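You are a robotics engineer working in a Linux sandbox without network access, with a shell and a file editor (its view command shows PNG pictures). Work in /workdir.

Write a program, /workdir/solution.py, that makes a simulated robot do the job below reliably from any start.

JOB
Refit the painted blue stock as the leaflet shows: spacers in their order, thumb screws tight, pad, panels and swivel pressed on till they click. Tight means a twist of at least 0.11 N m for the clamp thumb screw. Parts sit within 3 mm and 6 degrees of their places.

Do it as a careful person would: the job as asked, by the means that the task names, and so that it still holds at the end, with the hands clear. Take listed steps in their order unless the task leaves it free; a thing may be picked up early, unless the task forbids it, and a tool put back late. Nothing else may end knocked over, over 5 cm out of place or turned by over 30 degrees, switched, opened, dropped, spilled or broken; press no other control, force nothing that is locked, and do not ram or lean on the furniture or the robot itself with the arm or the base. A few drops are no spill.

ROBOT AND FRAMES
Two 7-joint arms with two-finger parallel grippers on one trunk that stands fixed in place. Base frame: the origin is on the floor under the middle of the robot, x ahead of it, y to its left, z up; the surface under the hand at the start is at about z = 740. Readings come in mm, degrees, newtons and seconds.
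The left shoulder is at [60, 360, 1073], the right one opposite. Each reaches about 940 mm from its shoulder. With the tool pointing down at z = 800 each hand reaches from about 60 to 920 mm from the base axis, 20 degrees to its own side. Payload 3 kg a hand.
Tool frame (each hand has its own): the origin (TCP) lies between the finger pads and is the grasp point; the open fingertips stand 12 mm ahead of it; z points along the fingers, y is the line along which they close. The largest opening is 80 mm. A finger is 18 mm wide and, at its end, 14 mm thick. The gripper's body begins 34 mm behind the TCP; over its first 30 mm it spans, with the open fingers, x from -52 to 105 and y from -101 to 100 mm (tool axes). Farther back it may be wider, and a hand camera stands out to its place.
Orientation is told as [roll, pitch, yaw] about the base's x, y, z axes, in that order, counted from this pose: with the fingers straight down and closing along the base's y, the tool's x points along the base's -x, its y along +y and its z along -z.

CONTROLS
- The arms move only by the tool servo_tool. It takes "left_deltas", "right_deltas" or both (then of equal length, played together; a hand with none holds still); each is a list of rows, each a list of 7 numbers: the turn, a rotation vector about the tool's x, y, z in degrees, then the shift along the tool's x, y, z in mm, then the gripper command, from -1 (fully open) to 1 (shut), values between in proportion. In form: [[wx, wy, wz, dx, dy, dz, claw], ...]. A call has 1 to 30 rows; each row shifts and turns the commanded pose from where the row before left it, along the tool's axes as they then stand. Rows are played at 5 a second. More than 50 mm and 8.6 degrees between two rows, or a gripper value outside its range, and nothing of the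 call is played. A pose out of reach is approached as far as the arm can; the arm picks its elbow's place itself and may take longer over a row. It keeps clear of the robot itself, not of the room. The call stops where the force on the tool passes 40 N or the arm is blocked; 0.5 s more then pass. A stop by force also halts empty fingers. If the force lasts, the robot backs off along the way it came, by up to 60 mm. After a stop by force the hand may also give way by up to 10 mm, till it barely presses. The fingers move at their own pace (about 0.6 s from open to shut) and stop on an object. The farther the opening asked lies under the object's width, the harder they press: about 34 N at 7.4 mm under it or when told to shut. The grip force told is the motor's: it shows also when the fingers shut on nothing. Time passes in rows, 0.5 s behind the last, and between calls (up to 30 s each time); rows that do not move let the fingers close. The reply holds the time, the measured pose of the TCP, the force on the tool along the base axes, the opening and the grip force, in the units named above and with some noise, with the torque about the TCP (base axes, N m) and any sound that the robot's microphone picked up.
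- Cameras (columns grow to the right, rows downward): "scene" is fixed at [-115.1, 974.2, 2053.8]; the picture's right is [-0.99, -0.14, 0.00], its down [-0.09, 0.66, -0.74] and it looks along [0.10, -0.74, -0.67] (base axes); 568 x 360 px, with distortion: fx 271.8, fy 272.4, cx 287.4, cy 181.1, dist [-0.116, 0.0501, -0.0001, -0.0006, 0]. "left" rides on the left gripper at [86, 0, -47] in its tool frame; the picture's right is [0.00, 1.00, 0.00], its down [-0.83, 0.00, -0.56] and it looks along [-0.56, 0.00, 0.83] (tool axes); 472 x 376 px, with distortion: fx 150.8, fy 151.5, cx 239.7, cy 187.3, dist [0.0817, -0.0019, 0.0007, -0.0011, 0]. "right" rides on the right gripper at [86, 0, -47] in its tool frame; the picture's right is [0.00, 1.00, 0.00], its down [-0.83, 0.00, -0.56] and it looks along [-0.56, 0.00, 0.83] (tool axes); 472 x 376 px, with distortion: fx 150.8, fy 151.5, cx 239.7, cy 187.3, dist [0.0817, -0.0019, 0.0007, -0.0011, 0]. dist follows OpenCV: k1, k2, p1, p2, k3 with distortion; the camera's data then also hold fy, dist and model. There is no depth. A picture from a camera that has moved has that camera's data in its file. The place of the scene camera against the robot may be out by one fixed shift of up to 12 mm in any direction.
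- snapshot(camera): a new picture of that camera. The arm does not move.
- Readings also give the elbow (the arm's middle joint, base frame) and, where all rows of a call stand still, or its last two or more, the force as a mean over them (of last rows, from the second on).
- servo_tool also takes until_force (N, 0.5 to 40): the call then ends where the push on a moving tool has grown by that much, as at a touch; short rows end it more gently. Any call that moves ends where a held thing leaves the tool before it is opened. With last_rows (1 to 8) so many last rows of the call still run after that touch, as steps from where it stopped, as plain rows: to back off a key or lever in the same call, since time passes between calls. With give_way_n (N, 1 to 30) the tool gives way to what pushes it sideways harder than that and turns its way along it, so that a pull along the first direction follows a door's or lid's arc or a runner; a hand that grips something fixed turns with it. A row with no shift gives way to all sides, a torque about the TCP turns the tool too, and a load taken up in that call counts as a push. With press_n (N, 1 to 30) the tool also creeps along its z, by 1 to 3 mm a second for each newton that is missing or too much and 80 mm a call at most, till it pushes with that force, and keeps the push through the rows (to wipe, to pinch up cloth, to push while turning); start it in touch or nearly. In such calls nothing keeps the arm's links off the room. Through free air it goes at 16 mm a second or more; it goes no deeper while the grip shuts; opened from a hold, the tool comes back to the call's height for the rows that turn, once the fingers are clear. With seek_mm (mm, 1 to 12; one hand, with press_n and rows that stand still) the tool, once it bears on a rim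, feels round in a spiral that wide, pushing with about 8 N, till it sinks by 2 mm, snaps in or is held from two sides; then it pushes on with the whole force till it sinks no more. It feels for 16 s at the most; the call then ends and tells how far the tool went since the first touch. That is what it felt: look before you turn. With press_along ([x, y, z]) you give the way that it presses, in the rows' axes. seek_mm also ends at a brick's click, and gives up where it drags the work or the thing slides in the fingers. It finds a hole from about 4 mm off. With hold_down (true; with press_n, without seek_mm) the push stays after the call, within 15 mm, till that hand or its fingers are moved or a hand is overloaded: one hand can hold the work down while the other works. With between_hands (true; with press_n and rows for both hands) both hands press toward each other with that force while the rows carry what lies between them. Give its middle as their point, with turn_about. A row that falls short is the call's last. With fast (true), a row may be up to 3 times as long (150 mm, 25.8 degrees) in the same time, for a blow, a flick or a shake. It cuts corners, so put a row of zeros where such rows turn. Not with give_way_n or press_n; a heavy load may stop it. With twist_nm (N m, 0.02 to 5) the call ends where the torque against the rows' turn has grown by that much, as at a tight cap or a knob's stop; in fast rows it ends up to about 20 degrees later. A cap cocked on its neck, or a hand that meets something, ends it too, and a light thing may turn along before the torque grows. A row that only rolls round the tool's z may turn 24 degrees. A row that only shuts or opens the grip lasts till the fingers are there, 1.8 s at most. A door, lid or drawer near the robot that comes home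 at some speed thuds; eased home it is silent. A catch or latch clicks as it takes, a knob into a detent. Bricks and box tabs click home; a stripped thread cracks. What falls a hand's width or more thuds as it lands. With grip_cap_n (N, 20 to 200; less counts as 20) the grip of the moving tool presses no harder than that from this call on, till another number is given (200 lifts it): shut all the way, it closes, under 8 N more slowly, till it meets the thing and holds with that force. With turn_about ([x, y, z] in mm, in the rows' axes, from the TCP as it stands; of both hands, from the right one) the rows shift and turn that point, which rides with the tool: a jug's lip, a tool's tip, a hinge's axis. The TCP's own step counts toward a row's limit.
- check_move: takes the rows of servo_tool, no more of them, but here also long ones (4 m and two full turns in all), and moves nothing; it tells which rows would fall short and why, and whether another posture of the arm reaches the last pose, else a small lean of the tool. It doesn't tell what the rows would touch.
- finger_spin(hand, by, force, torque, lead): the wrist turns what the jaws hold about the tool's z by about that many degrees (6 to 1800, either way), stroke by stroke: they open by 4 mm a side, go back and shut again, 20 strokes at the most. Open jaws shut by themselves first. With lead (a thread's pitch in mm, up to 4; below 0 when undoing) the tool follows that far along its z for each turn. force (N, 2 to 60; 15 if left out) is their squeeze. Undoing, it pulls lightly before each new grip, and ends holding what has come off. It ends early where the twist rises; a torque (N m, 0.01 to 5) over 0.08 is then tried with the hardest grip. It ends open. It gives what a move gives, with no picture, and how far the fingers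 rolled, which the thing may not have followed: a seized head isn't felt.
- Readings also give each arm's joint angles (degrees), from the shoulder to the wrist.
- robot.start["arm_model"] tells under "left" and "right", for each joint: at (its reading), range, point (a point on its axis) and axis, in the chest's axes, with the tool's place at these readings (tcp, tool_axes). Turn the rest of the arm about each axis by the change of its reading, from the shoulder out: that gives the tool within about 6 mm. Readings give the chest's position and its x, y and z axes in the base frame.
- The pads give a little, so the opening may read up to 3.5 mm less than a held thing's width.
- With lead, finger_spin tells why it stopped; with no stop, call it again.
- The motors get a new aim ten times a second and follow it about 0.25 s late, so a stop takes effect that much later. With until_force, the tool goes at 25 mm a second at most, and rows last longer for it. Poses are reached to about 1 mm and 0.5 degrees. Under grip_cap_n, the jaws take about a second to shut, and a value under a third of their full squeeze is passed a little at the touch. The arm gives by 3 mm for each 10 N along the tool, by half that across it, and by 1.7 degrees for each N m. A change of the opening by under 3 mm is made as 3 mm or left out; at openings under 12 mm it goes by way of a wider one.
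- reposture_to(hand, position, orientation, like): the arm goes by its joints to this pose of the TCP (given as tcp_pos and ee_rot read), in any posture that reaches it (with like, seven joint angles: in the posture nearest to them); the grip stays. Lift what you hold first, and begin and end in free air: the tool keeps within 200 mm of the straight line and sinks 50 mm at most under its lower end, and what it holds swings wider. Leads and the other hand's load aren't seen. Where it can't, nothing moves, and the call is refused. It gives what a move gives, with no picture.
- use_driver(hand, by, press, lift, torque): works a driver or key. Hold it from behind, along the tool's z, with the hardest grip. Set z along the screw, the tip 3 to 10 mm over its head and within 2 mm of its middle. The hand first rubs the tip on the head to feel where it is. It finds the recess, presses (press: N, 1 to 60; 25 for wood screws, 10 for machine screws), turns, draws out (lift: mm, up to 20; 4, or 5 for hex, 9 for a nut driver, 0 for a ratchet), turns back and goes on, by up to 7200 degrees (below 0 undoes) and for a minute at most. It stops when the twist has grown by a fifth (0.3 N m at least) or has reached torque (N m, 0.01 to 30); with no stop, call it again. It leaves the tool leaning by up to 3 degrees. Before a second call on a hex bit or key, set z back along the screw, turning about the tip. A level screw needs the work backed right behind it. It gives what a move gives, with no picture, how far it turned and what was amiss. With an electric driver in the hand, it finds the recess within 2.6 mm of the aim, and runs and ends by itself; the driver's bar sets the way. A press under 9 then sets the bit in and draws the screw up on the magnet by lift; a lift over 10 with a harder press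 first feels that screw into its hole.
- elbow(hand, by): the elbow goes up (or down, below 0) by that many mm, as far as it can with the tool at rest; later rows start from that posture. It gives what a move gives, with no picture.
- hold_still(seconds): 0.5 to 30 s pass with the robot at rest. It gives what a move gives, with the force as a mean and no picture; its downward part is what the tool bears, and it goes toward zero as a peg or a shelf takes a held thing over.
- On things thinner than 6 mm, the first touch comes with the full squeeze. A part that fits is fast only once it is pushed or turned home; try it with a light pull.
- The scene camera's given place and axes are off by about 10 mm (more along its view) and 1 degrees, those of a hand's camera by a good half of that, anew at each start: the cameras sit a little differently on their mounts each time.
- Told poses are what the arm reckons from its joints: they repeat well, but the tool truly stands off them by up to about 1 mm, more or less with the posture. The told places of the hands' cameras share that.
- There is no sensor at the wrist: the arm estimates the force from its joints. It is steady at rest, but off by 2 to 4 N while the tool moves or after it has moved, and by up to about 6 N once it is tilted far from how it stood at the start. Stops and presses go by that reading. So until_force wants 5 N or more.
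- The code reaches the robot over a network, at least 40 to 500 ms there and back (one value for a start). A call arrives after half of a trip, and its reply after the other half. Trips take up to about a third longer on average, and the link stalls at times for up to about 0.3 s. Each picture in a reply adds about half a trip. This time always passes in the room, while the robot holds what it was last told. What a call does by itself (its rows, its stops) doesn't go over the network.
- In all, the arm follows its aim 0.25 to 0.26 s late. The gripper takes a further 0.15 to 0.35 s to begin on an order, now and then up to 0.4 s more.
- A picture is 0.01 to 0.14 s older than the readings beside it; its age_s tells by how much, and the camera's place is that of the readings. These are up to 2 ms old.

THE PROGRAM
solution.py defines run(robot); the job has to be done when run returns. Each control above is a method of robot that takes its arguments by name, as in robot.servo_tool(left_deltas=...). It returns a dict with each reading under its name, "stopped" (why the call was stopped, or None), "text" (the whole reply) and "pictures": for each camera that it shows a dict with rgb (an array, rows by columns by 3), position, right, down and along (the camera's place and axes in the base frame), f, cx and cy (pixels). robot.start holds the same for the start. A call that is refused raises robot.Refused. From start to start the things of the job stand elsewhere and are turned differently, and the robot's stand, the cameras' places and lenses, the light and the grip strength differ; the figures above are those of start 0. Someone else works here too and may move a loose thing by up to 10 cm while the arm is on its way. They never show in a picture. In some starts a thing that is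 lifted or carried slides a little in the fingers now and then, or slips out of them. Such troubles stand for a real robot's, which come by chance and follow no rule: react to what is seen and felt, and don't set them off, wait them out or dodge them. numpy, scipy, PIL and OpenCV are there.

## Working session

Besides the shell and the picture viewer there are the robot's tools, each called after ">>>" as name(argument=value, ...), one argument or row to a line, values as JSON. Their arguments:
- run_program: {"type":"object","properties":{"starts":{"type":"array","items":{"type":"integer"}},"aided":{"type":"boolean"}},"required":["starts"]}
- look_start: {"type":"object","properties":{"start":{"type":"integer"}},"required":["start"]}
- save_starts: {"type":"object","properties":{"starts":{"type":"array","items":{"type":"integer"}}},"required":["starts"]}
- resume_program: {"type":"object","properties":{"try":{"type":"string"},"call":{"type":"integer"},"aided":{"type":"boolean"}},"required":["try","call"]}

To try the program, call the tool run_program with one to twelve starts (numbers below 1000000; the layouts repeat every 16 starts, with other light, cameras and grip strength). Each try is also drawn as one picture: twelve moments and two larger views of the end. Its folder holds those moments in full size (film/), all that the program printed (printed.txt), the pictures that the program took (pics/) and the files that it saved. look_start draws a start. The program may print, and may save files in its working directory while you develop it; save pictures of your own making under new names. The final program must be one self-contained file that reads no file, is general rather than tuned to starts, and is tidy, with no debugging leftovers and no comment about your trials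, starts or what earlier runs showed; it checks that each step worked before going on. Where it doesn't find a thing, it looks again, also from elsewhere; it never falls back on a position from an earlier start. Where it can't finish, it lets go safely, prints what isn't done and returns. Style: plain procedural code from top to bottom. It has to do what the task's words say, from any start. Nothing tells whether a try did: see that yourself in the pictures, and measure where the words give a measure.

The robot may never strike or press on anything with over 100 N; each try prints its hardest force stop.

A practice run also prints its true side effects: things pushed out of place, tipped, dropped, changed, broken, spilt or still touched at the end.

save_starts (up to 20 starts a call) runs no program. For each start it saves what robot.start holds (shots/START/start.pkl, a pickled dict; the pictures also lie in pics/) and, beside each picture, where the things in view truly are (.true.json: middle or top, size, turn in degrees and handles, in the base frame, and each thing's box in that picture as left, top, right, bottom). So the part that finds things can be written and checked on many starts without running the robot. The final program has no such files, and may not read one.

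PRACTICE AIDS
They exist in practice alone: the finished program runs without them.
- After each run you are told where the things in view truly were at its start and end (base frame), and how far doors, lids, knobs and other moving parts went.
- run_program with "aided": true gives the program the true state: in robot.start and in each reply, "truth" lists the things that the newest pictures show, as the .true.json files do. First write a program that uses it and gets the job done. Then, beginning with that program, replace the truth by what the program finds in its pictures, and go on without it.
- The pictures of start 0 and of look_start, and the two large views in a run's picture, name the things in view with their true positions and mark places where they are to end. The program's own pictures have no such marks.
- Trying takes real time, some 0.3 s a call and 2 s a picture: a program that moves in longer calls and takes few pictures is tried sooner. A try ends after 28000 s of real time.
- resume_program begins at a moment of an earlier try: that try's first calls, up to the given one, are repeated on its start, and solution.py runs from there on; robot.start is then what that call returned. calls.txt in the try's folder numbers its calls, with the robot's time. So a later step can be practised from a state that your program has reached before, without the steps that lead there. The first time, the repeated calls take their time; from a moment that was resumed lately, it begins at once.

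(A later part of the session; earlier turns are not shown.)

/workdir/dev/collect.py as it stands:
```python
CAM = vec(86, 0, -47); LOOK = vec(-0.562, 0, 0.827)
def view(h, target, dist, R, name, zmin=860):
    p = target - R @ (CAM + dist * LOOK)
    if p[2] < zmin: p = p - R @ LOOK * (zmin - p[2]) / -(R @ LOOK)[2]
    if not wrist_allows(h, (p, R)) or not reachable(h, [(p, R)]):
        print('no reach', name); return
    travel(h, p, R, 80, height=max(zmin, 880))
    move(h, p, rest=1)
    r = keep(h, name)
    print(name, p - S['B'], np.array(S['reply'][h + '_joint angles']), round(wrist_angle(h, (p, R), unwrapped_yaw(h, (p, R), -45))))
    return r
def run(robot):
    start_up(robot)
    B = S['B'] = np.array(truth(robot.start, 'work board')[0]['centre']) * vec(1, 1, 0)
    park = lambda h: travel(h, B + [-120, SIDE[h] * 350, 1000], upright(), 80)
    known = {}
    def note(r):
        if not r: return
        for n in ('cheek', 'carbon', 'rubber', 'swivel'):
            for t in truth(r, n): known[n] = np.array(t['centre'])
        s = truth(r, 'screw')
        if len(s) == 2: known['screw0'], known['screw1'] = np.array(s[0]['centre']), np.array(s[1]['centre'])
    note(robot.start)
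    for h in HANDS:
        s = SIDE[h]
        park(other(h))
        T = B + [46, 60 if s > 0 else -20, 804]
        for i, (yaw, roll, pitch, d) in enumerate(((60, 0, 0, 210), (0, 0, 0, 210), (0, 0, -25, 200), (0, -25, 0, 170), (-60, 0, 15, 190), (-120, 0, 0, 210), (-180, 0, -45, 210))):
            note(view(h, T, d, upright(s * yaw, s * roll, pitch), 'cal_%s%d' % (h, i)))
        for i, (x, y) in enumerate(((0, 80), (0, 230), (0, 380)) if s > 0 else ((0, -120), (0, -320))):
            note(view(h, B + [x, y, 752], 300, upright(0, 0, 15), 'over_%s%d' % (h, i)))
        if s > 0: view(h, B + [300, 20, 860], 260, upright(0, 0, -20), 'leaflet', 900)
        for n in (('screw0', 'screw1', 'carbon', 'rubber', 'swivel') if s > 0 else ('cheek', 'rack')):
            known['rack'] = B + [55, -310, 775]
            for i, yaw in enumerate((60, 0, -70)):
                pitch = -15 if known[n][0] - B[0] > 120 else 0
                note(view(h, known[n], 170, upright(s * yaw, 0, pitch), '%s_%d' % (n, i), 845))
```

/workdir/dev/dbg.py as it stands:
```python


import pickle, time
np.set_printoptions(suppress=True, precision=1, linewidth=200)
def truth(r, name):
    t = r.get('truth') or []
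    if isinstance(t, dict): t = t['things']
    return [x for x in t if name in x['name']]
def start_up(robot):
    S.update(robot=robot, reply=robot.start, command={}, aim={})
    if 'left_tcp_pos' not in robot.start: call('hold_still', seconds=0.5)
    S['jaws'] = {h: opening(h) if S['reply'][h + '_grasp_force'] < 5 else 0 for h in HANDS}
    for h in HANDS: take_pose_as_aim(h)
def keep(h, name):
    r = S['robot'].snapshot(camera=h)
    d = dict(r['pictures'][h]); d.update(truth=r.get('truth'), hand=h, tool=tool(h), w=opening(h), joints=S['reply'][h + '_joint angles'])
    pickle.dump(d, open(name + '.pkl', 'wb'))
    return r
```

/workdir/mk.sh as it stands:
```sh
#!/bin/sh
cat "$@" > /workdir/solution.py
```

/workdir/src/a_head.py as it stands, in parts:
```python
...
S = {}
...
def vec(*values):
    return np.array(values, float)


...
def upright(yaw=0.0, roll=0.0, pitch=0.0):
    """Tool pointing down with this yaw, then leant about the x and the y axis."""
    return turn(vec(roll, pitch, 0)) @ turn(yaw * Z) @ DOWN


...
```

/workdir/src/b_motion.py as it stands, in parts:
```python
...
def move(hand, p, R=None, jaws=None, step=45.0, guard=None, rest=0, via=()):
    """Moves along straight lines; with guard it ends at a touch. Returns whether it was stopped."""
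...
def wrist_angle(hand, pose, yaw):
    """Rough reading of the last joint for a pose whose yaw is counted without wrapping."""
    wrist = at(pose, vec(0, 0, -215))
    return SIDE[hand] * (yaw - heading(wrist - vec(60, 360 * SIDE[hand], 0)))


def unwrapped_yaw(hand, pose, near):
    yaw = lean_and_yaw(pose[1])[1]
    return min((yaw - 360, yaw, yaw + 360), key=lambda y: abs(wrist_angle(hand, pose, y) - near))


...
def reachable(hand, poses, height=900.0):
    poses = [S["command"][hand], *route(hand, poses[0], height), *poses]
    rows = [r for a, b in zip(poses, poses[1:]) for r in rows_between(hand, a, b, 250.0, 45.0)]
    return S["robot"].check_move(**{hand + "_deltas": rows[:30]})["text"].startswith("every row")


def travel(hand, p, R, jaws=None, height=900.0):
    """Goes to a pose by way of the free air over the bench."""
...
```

View /workdir/v/a.png

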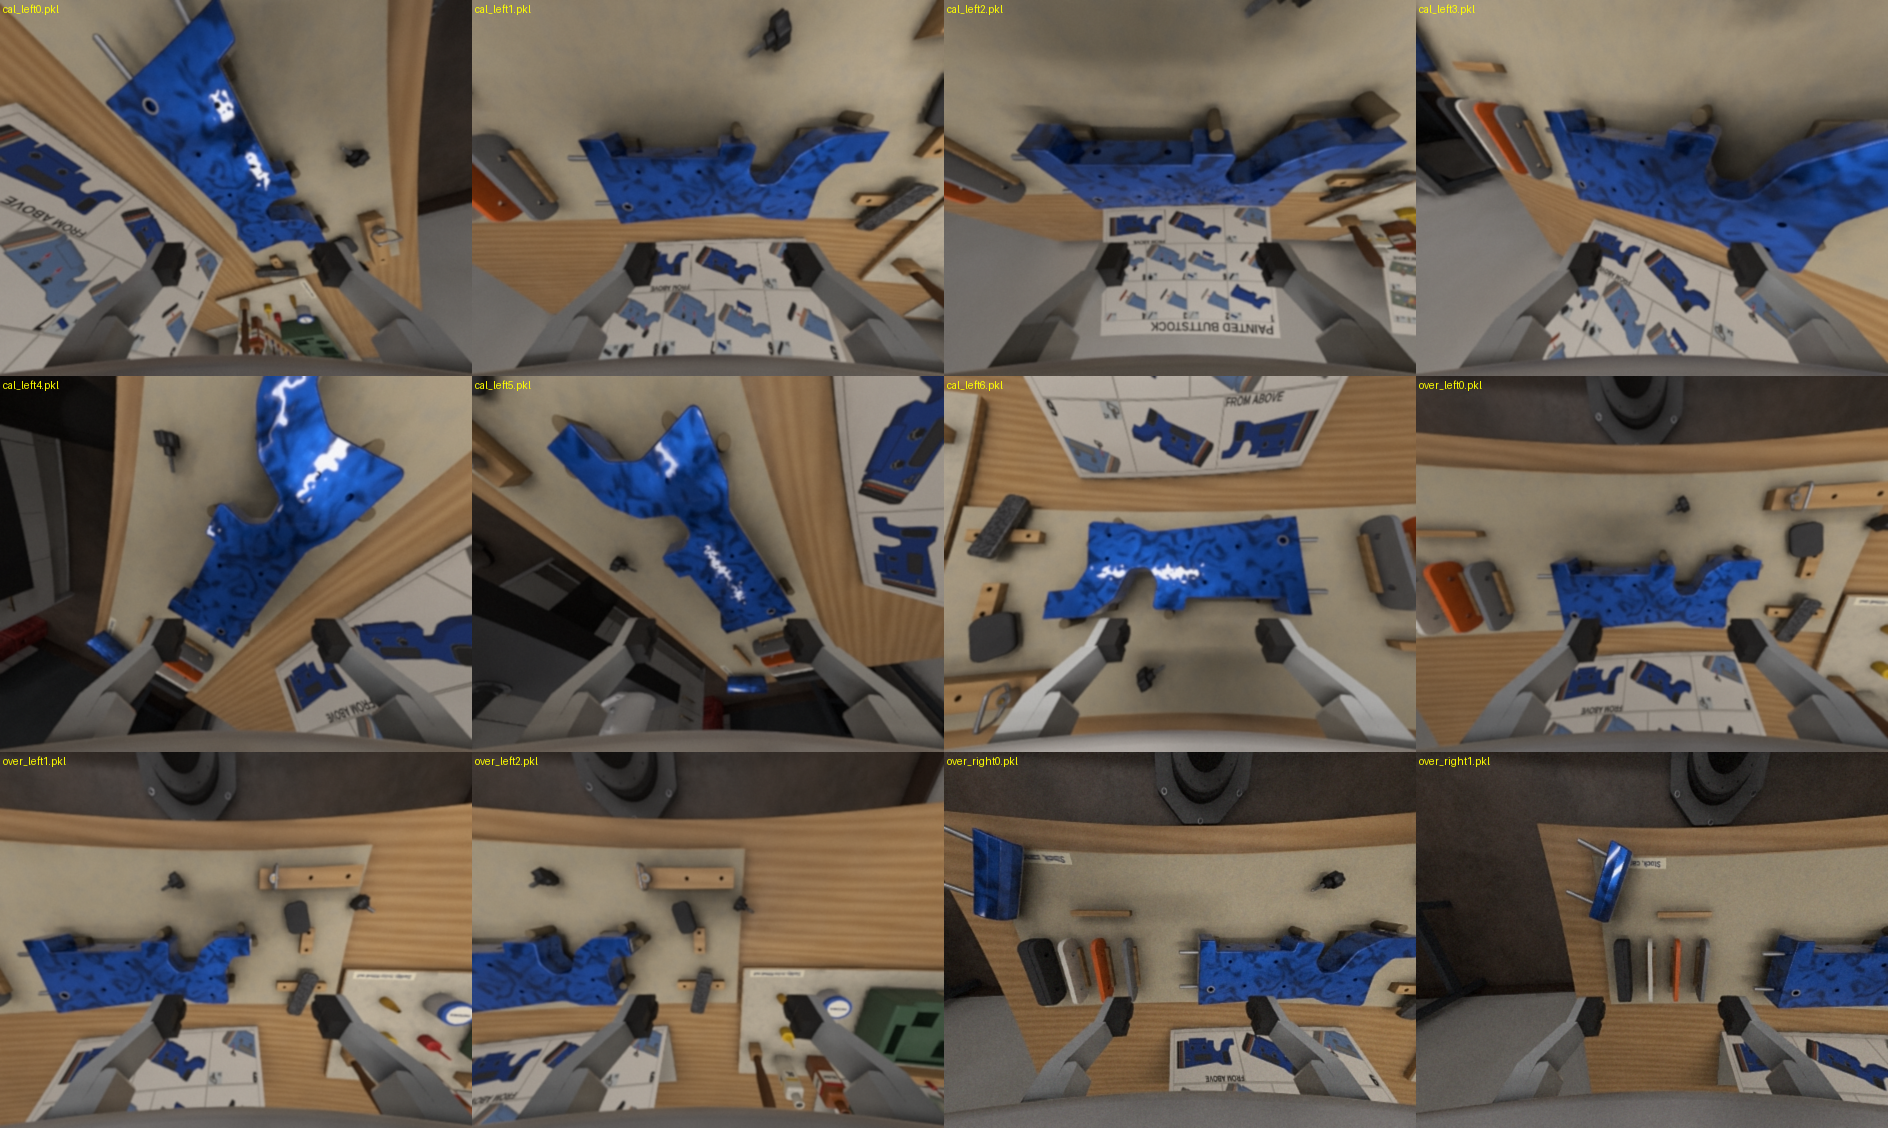

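View /workdir/v/b.png

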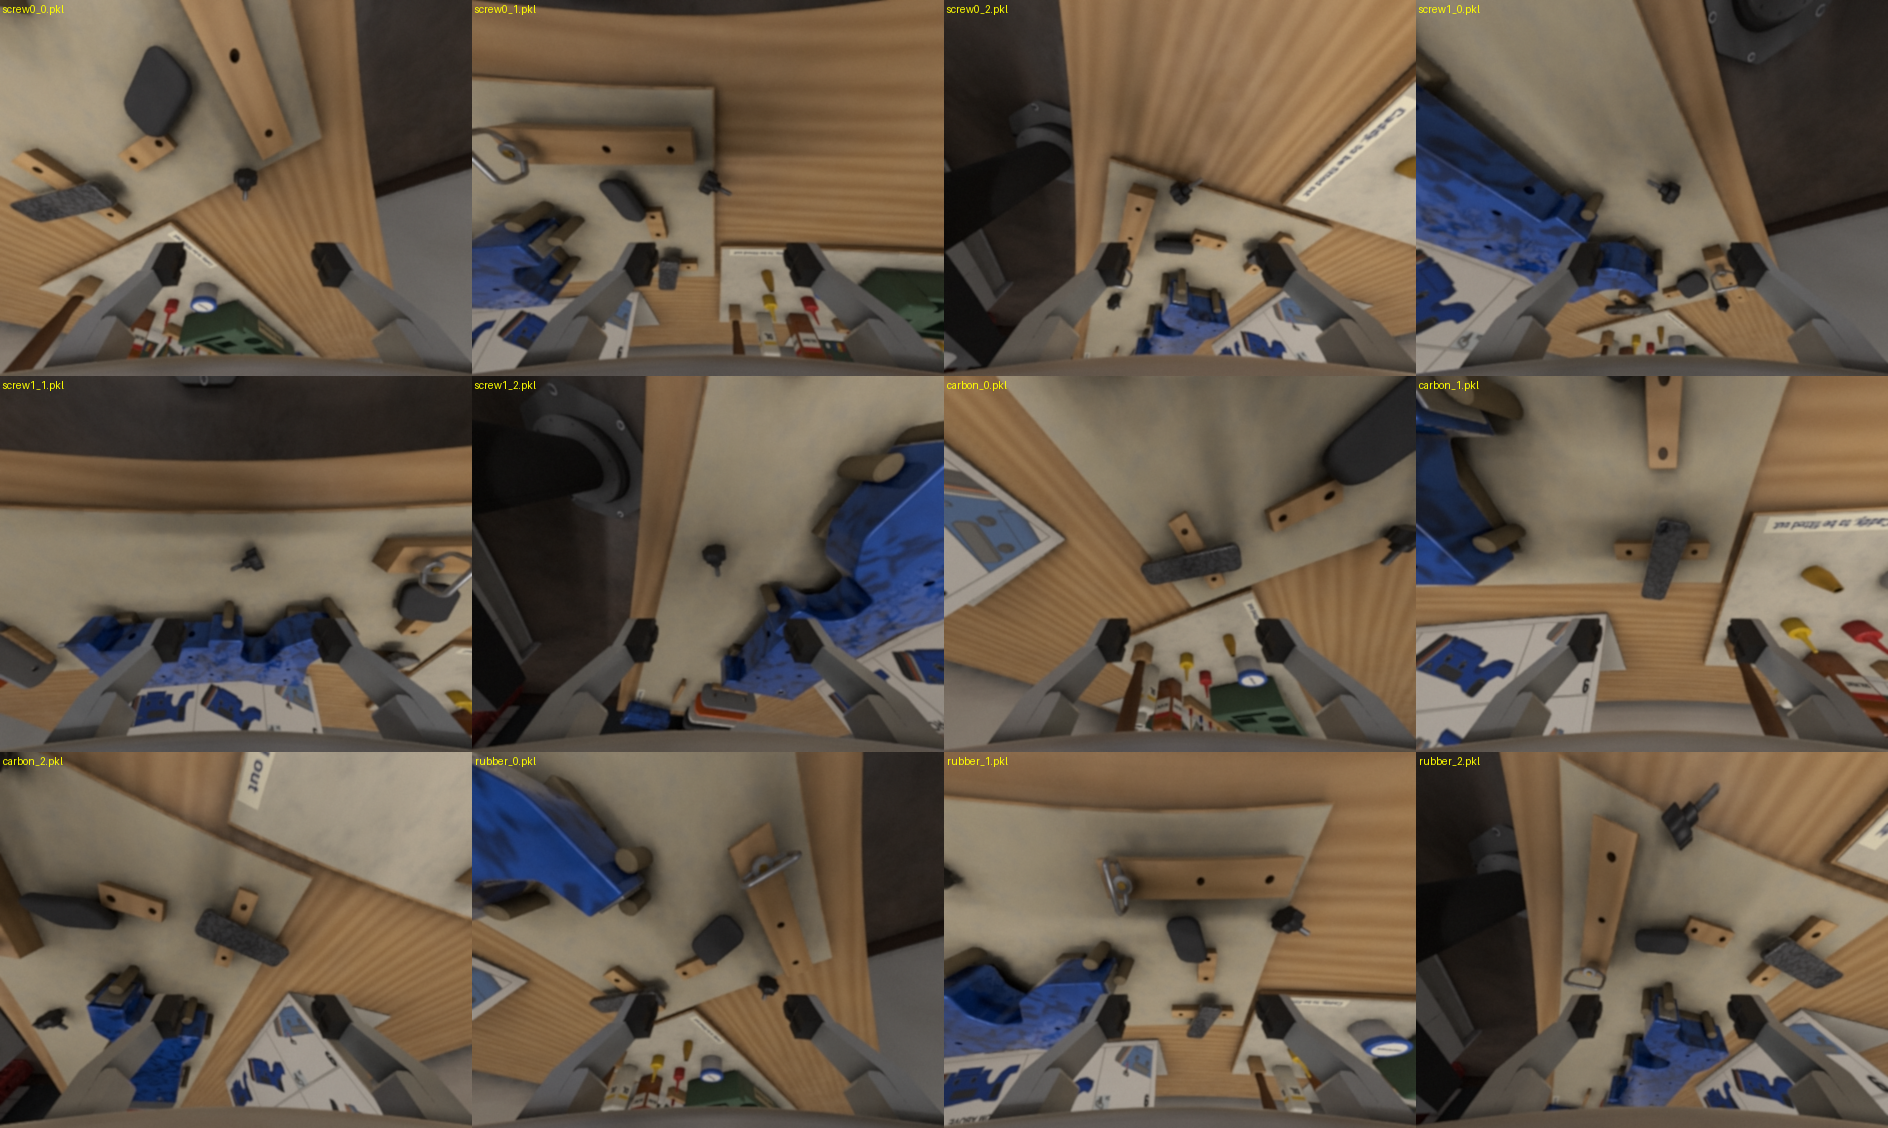

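View /workdir/v/c.png

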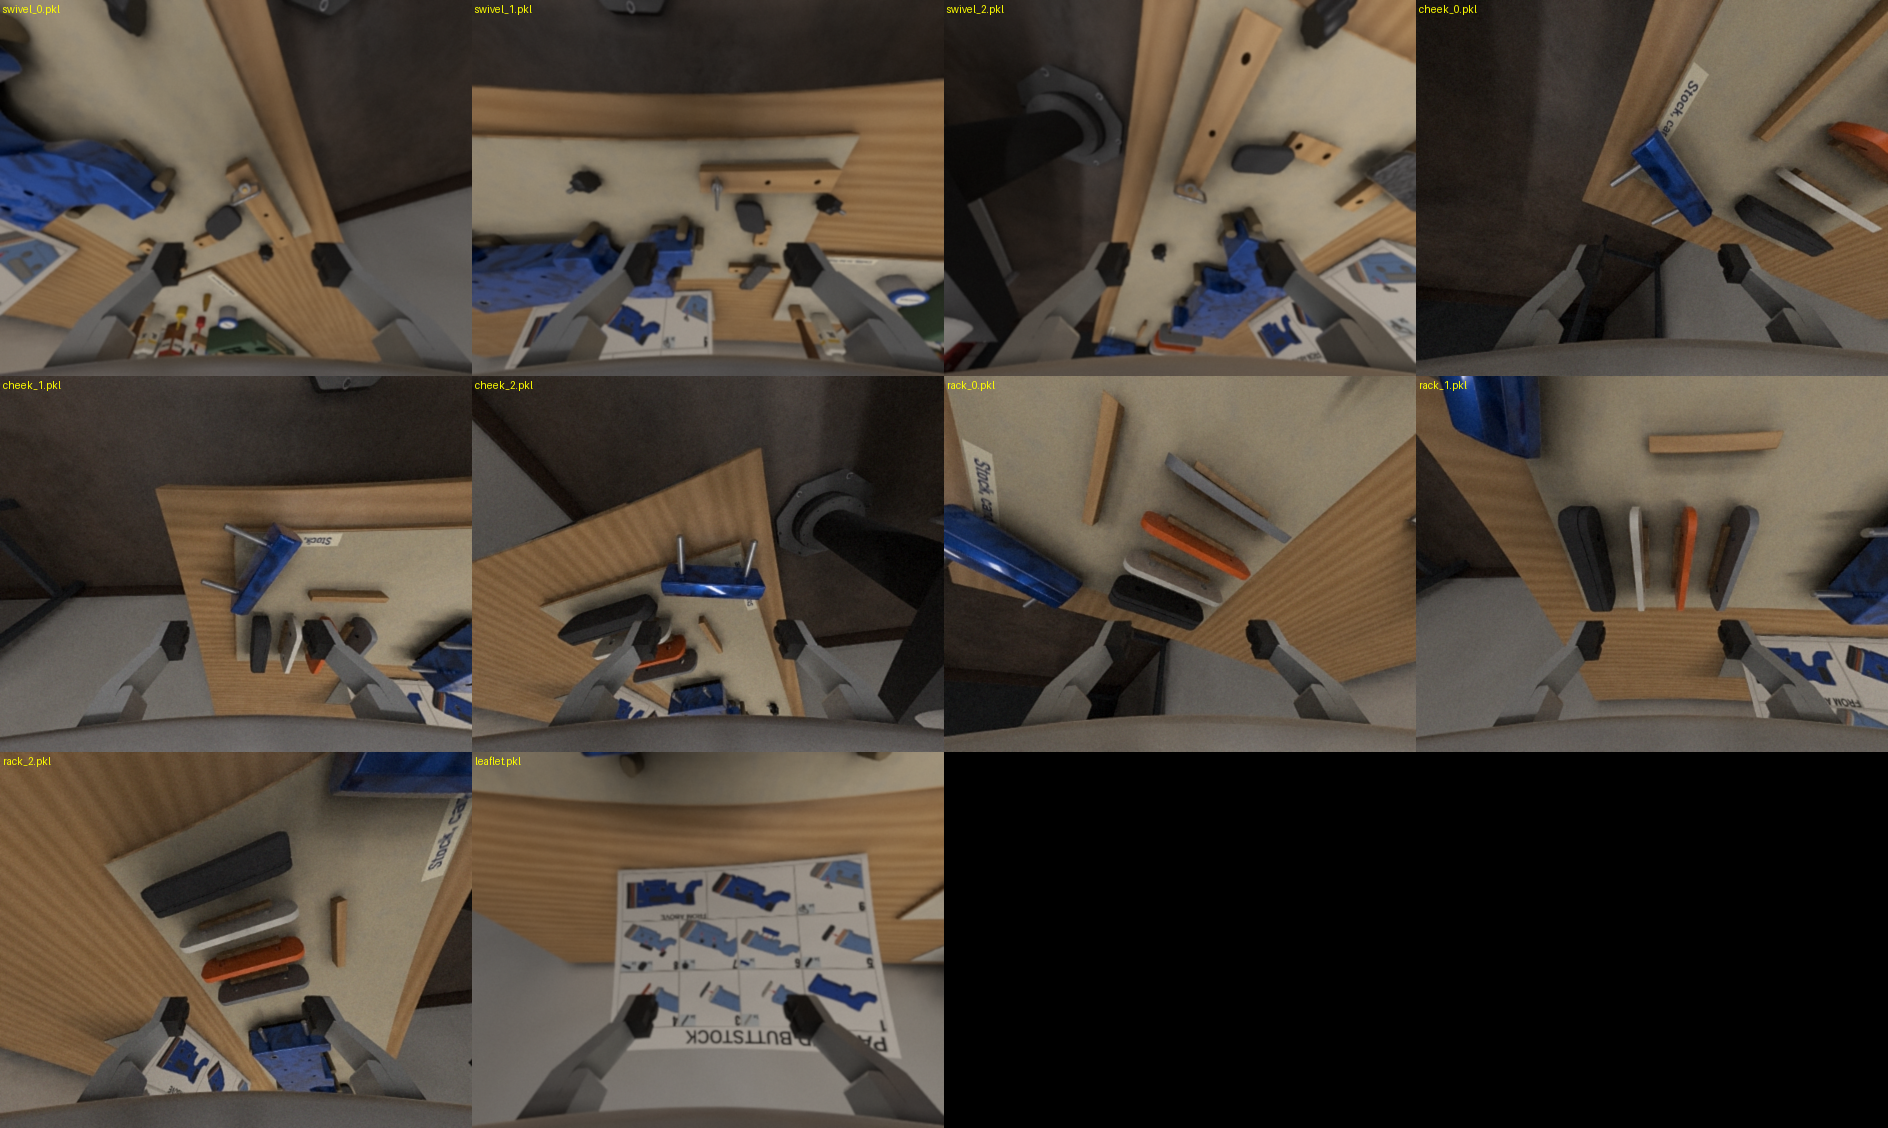

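```bash
cd /workdir; python - <<'E'
s=open('dev/collect.py').read()
s=s.replace("""    print(name, p - S['B'], np.array(S['reply'][h + '_joint angles']), round(wrist_angle(h, (p, R), unwrapped_yaw(h, (p, R), -45))))\n""","")
s=s.replace("""            for i, yaw in enumerate((60, 0, -70)):
                pitch = -15 if known[n][0] - B[0] > 120 else 0
                note(view(h, known[n], 170, upright(s * yaw, 0, pitch), '%s_%d' % (n, i), 845))
""","""            offs = ((-70, 0), (0, 55), (0, -55)) if n != 'rack' else ((-60, -78), (-60, -24), (-60, 28), (-60, 80))
            for i, (dx, dy) in enumerate(offs):
                R = upright(0, 0, -10 if known[n][0] - B[0] > 120 else 0)
                p = known[n] * vec(1, 1, 0) + vec(dx, dy, 892) - R @ CAM
                if not reachable(h, [(p, R)], 845):
                    print('no reach', n); continue
                travel(h, p, R, 80, height=845 if i else 880)
                move(h, p, rest=1)
                note(keep(h, '%s_%d' % (n, i)))
""")
s=s.replace("note(view(h, B + [x, y, 752], 300, upright(0, 0, 15), 'over_%s%d' % (h, i)))","note(view(h, B + [x + 40, y, 752], 230, upright(0, 0, 15), 'over_%s%d' % (h, i)))")
s=s.replace("    note(robot.start)\n","    note(robot.start)\n    pickle.dump(robot.start, open('start.pkl', 'wb'))\n")
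open('dev/collect.py','w').write(s)
E
./mk.sh src/a_head.py src/b_motion.py dev/dbg.py dev/collect.py; cat dev/lay.py; python dev/lay.py 2>&1 | head -70
```

```text
import json,numpy as np
def things(s):
    th={}
    for c in ('left','right','scene'):
        d=json.load(open(f'shots/{s}/pics/000_{c}.true.json'))
        for t in d['things']: th[(t['name'],tuple(t['centre']))]=t
    return list(th.values())
if __name__=='__main__':
  for s in range(16):
    T=things(s); B=np.array([t for t in T if t['name']=='beige work board'][0]['centre'])*[1,1,0]
    f=lambda n:' '.join('(%d,%d,%d y%d t%d)'%(*(np.array(t['centre'])-B),t['yaw'],t['tilt']) for t in T if n in t['name'])
    print(s,B[:2],'leaf',f('leaflet'),'cheek',f('cheek'),'scr',f('screw'),'car',f('carbon'),'rub',f('rubber'))
0 [630.  20.] leaf  cheek (-117,-419,771 y156 t0) scr (-63,433,765 y56 t90) (-102,109,765 y-60 t90) car (115,350,764 y167 t6) rub (-46,326,763 y107 t25)
1 [530. 120.] leaf (283,16,873 y-89 t0) cheek (-113,-164,771 y140 t0) scr (-172,122,749 y-129 t67) (-56,-6,765 y-51 t90) car (107,382,764 y-179 t0) rub (-86,219,762 y69 t0)
2 [580.  70.] leaf  cheek (-114,-305,771 y93 t0) scr (159,208,765 y-77 t90) (-121,122,765 y-54 t90) car (100,350,764 y-90 t0) rub (37,322,762 y-178 t25)
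3 [580. -30.] leaf  cheek (-122,-375,771 y-170 t0) scr (186,216,749 y-37 t67) (-103,84,766 y89 t90) car (175,130,748 y-87 t29) rub (-17,397,762 y-144 t0)
4 [530. 120.] leaf (314,-12,873 y-87 t0) cheek (-117,-119,771 y151 t0) scr (-17,302,766 y-32 t90) (-29,382,766 y-54 t90) car (168,328,755 y47 t23) rub (-161,166,756 y52 t28)
5 [630.  70.] leaf  cheek (-107,-73,771 y88 t0) scr (-138,429,766 y-131 t90) (-57,314,762 y-104 t66) car (67,285,760 y167 t0) rub (165,252,750 y-1 t25)
6 [580. 120.] leaf  cheek (-115,-116,771 y-140 t0) scr (33,290,765 y114 t90) (-121,163,765 y-36 t90) car (160,310,755 y-118 t23) rub (-168,338,750 y168 t25)
7 [630.  20.] leaf  cheek (-91,29,771 y92 t0) scr (137,269,765 y-115 t90) (-127,204,765 y75 t90) car (139,360,757 y-49 t15) rub (-71,387,762 y-12 t0)
8 [480. 120.] leaf (325,59,873 y-101 t0) cheek (-113,-169,771 y85 t0) scr (-109,238,765 y-6 t90) (-144,94,765 y-55 t90) car (57,382,764 y-140 t0) rub (-159,158,756 y91 t23)
9 [630. -30.] leaf  cheek (-127,-249,771 y-100 t0) scr (17,443,753 y-7 t90) (-160,65,754 y132 t93) car (150,310,755 y31 t15) rub (-148,423,757 y-21 t20)
10 [630.  70.] leaf  cheek (-125,-112,771 y41 t0) scr (-153,405,765 y-105 t90) (-51,36,765 y53 t90) car (159,331,755 y-163 t11) rub (-76,182,762 y21 t0)
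11 [530. -30.] leaf  cheek (-98,-406,771 y103 t0) scr (-4,277,765 y147 t90) (-49,373,761 y156 t67) car (-115,174,760 y-77 t0) rub (132,349,763 y-47 t25)
12 [580.  70.] leaf (331,-22,873 y-93 t0) cheek (-110,-98,771 y66 t0) scr (-45,281,766 y-147 t90) (-72,188,766 y-112 t90) car (163,361,755 y129 t23) rub (52,333,762 y132 t0)
13 [580.  70.] leaf (338,-40,873 y-88 t0) cheek (-111,-408,771 y114 t0) scr (36,379,765 y-62 t90) (-63,88,765 y10 t90) car (149,365,756 y-177 t12) rub (-98,188,762 y125 t0)
14 [530. -30.] leaf (312,-19,873 y-89 t0) cheek (-111,52,771 y163 t0) scr (1,298,765 y119 t90) (160,371,765 y-45 t90) car (100,350,764 y-90 t0) rub (-34,386,762 y88 t0)
15 [580.  20.] leaf (328,-3,873 y-84 t0) cheek (-100,-11,771 y118 t0) scr (12,280,766 y-168 t90) (-76,328,766 y-15 t90) car (166,356,755 y41 t23) rub (-96,142,762 y160 t0)
```

>>> run_program(
  starts=[1,2,4,6,7,8],
  aided=true,
)

```text
start 1: the program ran to its end; ended at 156 s after 170 calls; force stops 0; side effects: none; picture: runs/033_start1/film.png
truly, at the start (base frame, mm): white butt spacer middle [585.0, -214.0, 771.0], turned 0.0 degrees; grey butt spacer middle [585.0, -109.0, 771.0], turned 0.0 degrees; orange butt spacer middle [585.0, -162.0, 771.0], turned 0.0 degrees; blue cheek rest middle [417.0, -44.0, 771.0], turned 140.0 degrees; black recoil pad middle [585.0, -268.0, 771.0], turned 0.0 degrees; clamp thumb screw middle [358.0, 242.0, 749.0], turned -129.0 degrees; clamp thumb screw middle [474.0, 114.0, 765.0], turned -51.0 degrees; carbon side panel middle [637.0, 502.0, 764.0], turned -179.0 degrees; rubber grip panel middle [444.0, 339.0, 762.0], turned 69.0 degrees; push button swivel middle [419.0, 395.0, 784.0], turned 0.0 degrees; blue butt stock middle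 [576.0, 192.0, 785.0], turned -90.0 degrees; stock leaflet middle [813.0, 136.0, 873.0], turned -89.0 degrees; beige work board middle [530.0, 120.0, 764.0], turned -90.0 degrees; wooden rod handle middle [810.0, 595.0, 811.0], turned -90.0 degrees
truly, at the end (base frame, mm): white butt spacer middle [585.0, -214.0, 771.0], turned 0.0 degrees; grey butt spacer middle [585.0, -109.0, 771.0], turned 0.0 degrees; orange butt spacer middle [585.0, -162.0, 771.0], turned 0.0 degrees; blue cheek rest middle [485.0, -32.0, 771.0], turned 141.0 degrees; black recoil pad middle [585.0, -268.0, 771.0], turned 0.0 degrees; clamp thumb screw middle [358.0, 242.0, 749.0], turned -129.0 degrees; clamp thumb screw middle [473.0, 113.0, 766.0], turned -141.0 degrees; carbon side panel middle [637.0, 502.0, 764.0], turned -179.0 degrees; rubber grip panel middle [444.0, 339.0, 762.0], turned 69.0 degrees; push button swivel middle [419.0, 395.0, 784.0], turned 0.0 degrees; beige work board middle [530.0, 120.0, 764.0], turned -90.0 degrees; blue butt stock middle [576.0, 193.0, 785.0], turned -90.0 degrees; stock leaflet middle [813.0, 136.0, 873.0], turned -89.0 degrees; brass rod guide middle [665.0, 645.0, 767.0], turned -90.0 degrees; patch tin middle [665.0, 740.0, 767.0], turned -90.0 degrees

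start 2: the program ran to its end; ended at 189 s after 170 calls; force stops 0; side effects: none; picture: runs/033_start2/film.png
truly, at the start (base frame, mm): white butt spacer middle [635.0, -264.0, 771.0], turned 0.0 degrees; grey butt spacer middle [635.0, -159.0, 771.0], turned 0.0 degrees; orange butt spacer middle [635.0, -212.0, 771.0], turned 0.0 degrees; blue cheek rest middle [466.0, -235.0, 771.0], turned 93.0 degrees; black recoil pad middle [635.0, -318.0, 771.0], turned 0.0 degrees; clamp thumb screw middle [739.0, 278.0, 765.0], turned -77.0 degrees; clamp thumb screw middle [459.0, 192.0, 765.0], turned -54.0 degrees; carbon side panel middle [680.0, 420.0, 764.0], turned -90.0 degrees; rubber grip panel middle [617.0, 392.0, 762.0], turned -178.0 degrees; push button swivel middle [469.0, 345.0, 784.0], turned 0.0 degrees; blue butt stock middle [626.0, 143.0, 785.0], turned -90.0 degrees; beige work board middle [580.0, 70.0, 764.0], turned -90.0 degrees
truly, at the end (base frame, mm): white butt spacer middle [635.0, -264.0, 771.0], turned 0.0 degrees; grey butt spacer middle [635.0, -159.0, 771.0], turned 0.0 degrees; orange butt spacer middle [635.0, -212.0, 771.0], turned 0.0 degrees; black recoil pad middle [635.0, -318.0, 771.0], turned 0.0 degrees; clamp thumb screw middle [739.0, 278.0, 765.0], turned -77.0 degrees; clamp thumb screw middle [459.0, 192.0, 765.0], turned -54.0 degrees; carbon side panel middle [680.0, 420.0, 764.0], turned -90.0 degrees; rubber grip panel middle [617.0, 392.0, 762.0], turned -178.0 degrees; push button swivel middle [469.0, 345.0, 784.0], turned 0.0 degrees; beige work board middle [580.0, 70.0, 764.0], turned -90.0 degrees; blue butt stock middle [626.0, 143.0, 785.0], turned -90.0 degrees;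 brass rod guide middle [715.0, 595.0, 767.0], turned -90.0 degrees; stock leaflet middle [928.0, 192.0, 873.0], turned -88.0 degrees; patch tin middle [715.0, 690.0, 767.0], turned -90.0 degrees

start 4: the program ran to its end; ended at 148 s after 170 calls; force stops 0; side effects: none; picture: runs/033_start4/film.png
truly, at the start (base frame, mm): white butt spacer middle [585.0, -214.0, 771.0], turned 0.0 degrees; grey butt spacer middle [585.0, -109.0, 771.0], turned 0.0 degrees; orange butt spacer middle [585.0, -162.0, 771.0], turned 0.0 degrees; blue cheek rest middle [413.0, 1.0, 771.0], turned 151.0 degrees; black recoil pad middle [585.0, -268.0, 771.0], turned 0.0 degrees; clamp thumb screw middle [513.0, 422.0, 766.0], turned -32.0 degrees; clamp thumb screw middle [501.0, 502.0, 766.0], turned -54.0 degrees; carbon side panel middle [698.0, 448.0, 755.0], turned 47.0 degrees; rubber grip panel middle [369.0, 286.0, 756.0], turned 52.0 degrees; push button swivel middle [419.0, 395.0, 784.0], turned 0.0 degrees; blue butt stock middle [576.0, 193.0, 785.0], turned -90.0 degrees; beige work board middle [530.0, 120.0, 764.0], turned -90.0 degrees; stock leaflet middle [844.0, 108.0, 873.0], turned -87.0 degrees
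truly, at the end (base frame, mm): white butt spacer middle [585.0, -214.0, 771.0], turned 0.0 degrees; grey butt spacer middle [585.0, -109.0, 771.0], turned 0.0 degrees; orange butt spacer middle [585.0, -162.0, 771.0], turned 0.0 degrees; blue cheek rest middle [413.0, 1.0, 771.0], turned 151.0 degrees; black recoil pad middle [585.0, -268.0, 771.0], turned 0.0 degrees; clamp thumb screw middle [513.0, 422.0, 766.0], turned -32.0 degrees; clamp thumb screw middle [501.0, 502.0, 766.0], turned -54.0 degrees; carbon side panel middle [698.0, 448.0, 755.0], turned 47.0 degrees; rubber grip panel middle [369.0, 286.0, 756.0], turned 52.0 degrees; push button swivel middle [419.0, 395.0, 784.0], turned 0.0 degrees; beige work board middle [530.0, 120.0, 764.0], turned -90.0 degrees; blue butt stock middle [576.0, 193.0, 785.0], turned -90.0 degrees; stock leaflet middle [844.0, 108.0, 873.0], turned -87.0 degrees; brass rod guide middle [665.0, 645.0, 767.0], turned -90.0 degrees

start 6: the program ran to its end; ended at 150 s after 170 calls; force stops 0; side effects: none; picture: runs/033_start6/film.png
truly, at the start (base frame, mm): white butt spacer middle [635.0, -214.0, 771.0], turned 0.0 degrees; grey butt spacer middle [635.0, -109.0, 771.0], turned 0.0 degrees; orange butt spacer middle [635.0, -162.0, 771.0], turned 0.0 degrees; blue cheek rest middle [465.0, 4.0, 771.0], turned -140.0 degrees; black recoil pad middle [635.0, -268.0, 771.0], turned 0.0 degrees; clamp thumb screw middle [613.0, 410.0, 765.0], turned 114.0 degrees; clamp thumb screw middle [459.0, 283.0, 765.0], turned -36.0 degrees; carbon side panel middle [740.0, 430.0, 755.0], turned -118.0 degrees; rubber grip panel middle [412.0, 458.0, 750.0], turned 168.0 degrees; push button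 swivel middle [469.0, 395.0, 784.0], turned 0.0 degrees; blue butt stock middle [626.0, 193.0, 785.0], turned -90.0 degrees; beige work board middle [580.0, 120.0, 764.0], turned -90.0 degrees
truly, at the end (base frame, mm): white butt spacer middle [635.0, -214.0, 771.0], turned 0.0 degrees; grey butt spacer middle [635.0, -109.0, 771.0], turned 0.0 degrees; orange butt spacer middle [635.0, -162.0, 771.0], turned 0.0 degrees; blue cheek rest middle [465.0, 4.0, 771.0], turned -140.0 degrees; black recoil pad middle [635.0, -268.0, 771.0], turned 0.0 degrees; clamp thumb screw middle [613.0, 410.0, 765.0], turned 114.0 degrees; clamp thumb screw middle [459.0, 283.0, 765.0], turned -36.0 degrees; carbon side panel middle [740.0, 430.0, 755.0], turned -118.0 degrees; rubber grip panel middle [412.0, 458.0, 750.0], turned 168.0 degrees; push button swivel middle [469.0, 395.0, 784.0], turned 0.0 degrees; beige work board middle [580.0, 120.0, 764.0], turned -90.0 degrees; blue butt stock middle [626.0, 193.0, 785.0], turned -90.0 degrees; stock leaflet middle [938.0, 144.0, 873.0], turned -104.0 degrees; brass rod guide middle [715.0, 645.0, 767.0], turned -90.0 degrees; patch tin middle [715.0, 740.0, 767.0], turned -90.0 degrees

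start 7: the program ran to its end; ended at 181 s after 170 calls; force stops 0; side effects: none; picture: runs/033_start7/film.png
truly, at the start (base frame, mm): white butt spacer middle [685.0, -314.0, 771.0], turned 0.0 degrees; grey butt spacer middle [685.0, -209.0, 771.0], turned 0.0 degrees; orange butt spacer middle [685.0, -262.0, 771.0], turned 0.0 degrees; blue cheek rest middle [539.0, 49.0, 771.0], turned 92.0 degrees; black recoil pad middle [685.0, -368.0, 771.0], turned 0.0 degrees; clamp thumb screw middle [767.0, 289.0, 765.0], turned -115.0 degrees; clamp thumb screw middle [503.0, 224.0, 765.0], turned 75.0 degrees; carbon side panel middle [769.0, 380.0, 757.0], turned -49.0 degrees; rubber grip panel middle [559.0, 407.0, 762.0], turned -12.0 degrees; push button swivel middle [519.0, 295.0, 784.0], turned 0.0 degrees; blue butt stock middle [676.0, 93.0, 785.0], turned -90.0 degrees; beige work board middle [630.0, 20.0, 764.0], turned -90.0 degrees
truly, at the end (base frame, mm): white butt spacer middle [685.0, -314.0, 771.0], turned 0.0 degrees; grey butt spacer middle [685.0, -209.0, 771.0], turned 0.0 degrees; orange butt spacer middle [685.0, -262.0, 771.0], turned 0.0 degrees; blue cheek rest middle [539.0, 49.0, 771.0], turned 92.0 degrees; black recoil pad middle [685.0, -368.0, 771.0], turned 0.0 degrees; clamp thumb screw middle [767.0, 289.0, 765.0], turned -115.0 degrees; clamp thumb screw middle [503.0, 224.0, 765.0], turned 75.0 degrees; carbon side panel middle [769.0, 380.0, 757.0], turned -49.0 degrees; rubber grip panel middle [559.0, 407.0, 762.0], turned -12.0 degrees; push button swivel middle [519.0, 295.0, 784.0], turned 0.0 degrees; beige work board middle [630.0, 20.0, 764.0], turned -90.0 degrees; blue butt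 stock middle [676.0, 93.0, 785.0], turned -90.0 degrees; stock leaflet middle [926.0, 100.0, 873.0], turned -87.0 degrees; brass rod guide middle [765.0, 545.0, 767.0], turned -90.0 degrees; patch tin middle [765.0, 640.0, 767.0], turned -90.0 degrees

start 8: the program ran to its end; ended at 143 s after 166 calls; force stops 0; side effects: none; picture: runs/033_start8/film.png
truly, at the start (base frame, mm): white butt spacer middle [535.0, -214.0, 771.0], turned 0.0 degrees; grey butt spacer middle [535.0, -109.0, 771.0], turned 0.0 degrees; orange butt spacer middle [535.0, -162.0, 771.0], turned 0.0 degrees; blue cheek rest middle [367.0, -49.0, 771.0], turned 85.0 degrees; black recoil pad middle [535.0, -268.0, 771.0], turned 0.0 degrees; clamp thumb screw middle [371.0, 358.0, 765.0], turned -6.0 degrees; clamp thumb screw middle [336.0, 214.0, 765.0], turned -55.0 degrees; carbon side panel middle [537.0, 502.0, 764.0], turned -140.0 degrees; rubber grip panel middle [321.0, 278.0, 756.0], turned 91.0 degrees; push button swivel middle [369.0, 395.0, 784.0], turned 0.0 degrees; blue butt stock middle [526.0, 192.0, 785.0], turned -90.0 degrees; beige work board middle [480.0, 120.0, 764.0], turned -90.0 degrees; stock leaflet middle [805.0, 179.0, 873.0], turned -101.0 degrees
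truly, at the end (base frame, mm): white butt spacer middle [535.0, -214.0, 771.0], turned 0.0 degrees; grey butt spacer middle [535.0, -109.0, 771.0], turned 0.0 degrees; orange butt spacer middle [535.0, -162.0, 771.0], turned 0.0 degrees; blue cheek rest middle [367.0, -49.0, 771.0], turned 85.0 degrees; black recoil pad middle [535.0, -268.0, 771.0], turned 0.0 degrees; clamp thumb screw middle [371.0, 358.0, 765.0], turned -6.0 degrees; clamp thumb screw middle [336.0, 214.0, 765.0], turned -55.0 degrees; carbon side panel middle [537.0, 502.0, 764.0], turned -140.0 degrees; rubber grip panel middle [321.0, 278.0, 756.0], turned 91.0 degrees; push button swivel middle [369.0, 395.0, 784.0], turned 0.0 degrees; beige work board middle [480.0, 120.0, 764.0], turned -90.0 degrees; blue butt stock middle [526.0, 192.0, 785.0], turned -90.0 degrees; stock leaflet middle [805.0, 179.0, 873.0], turned -101.0 degrees; brass rod guide middle [615.0, 645.0, 767.0], turned -90.0 degrees; patch tin middle [615.0, 740.0, 767.0], turned -90.0 degrees
no reach cal_right0
```

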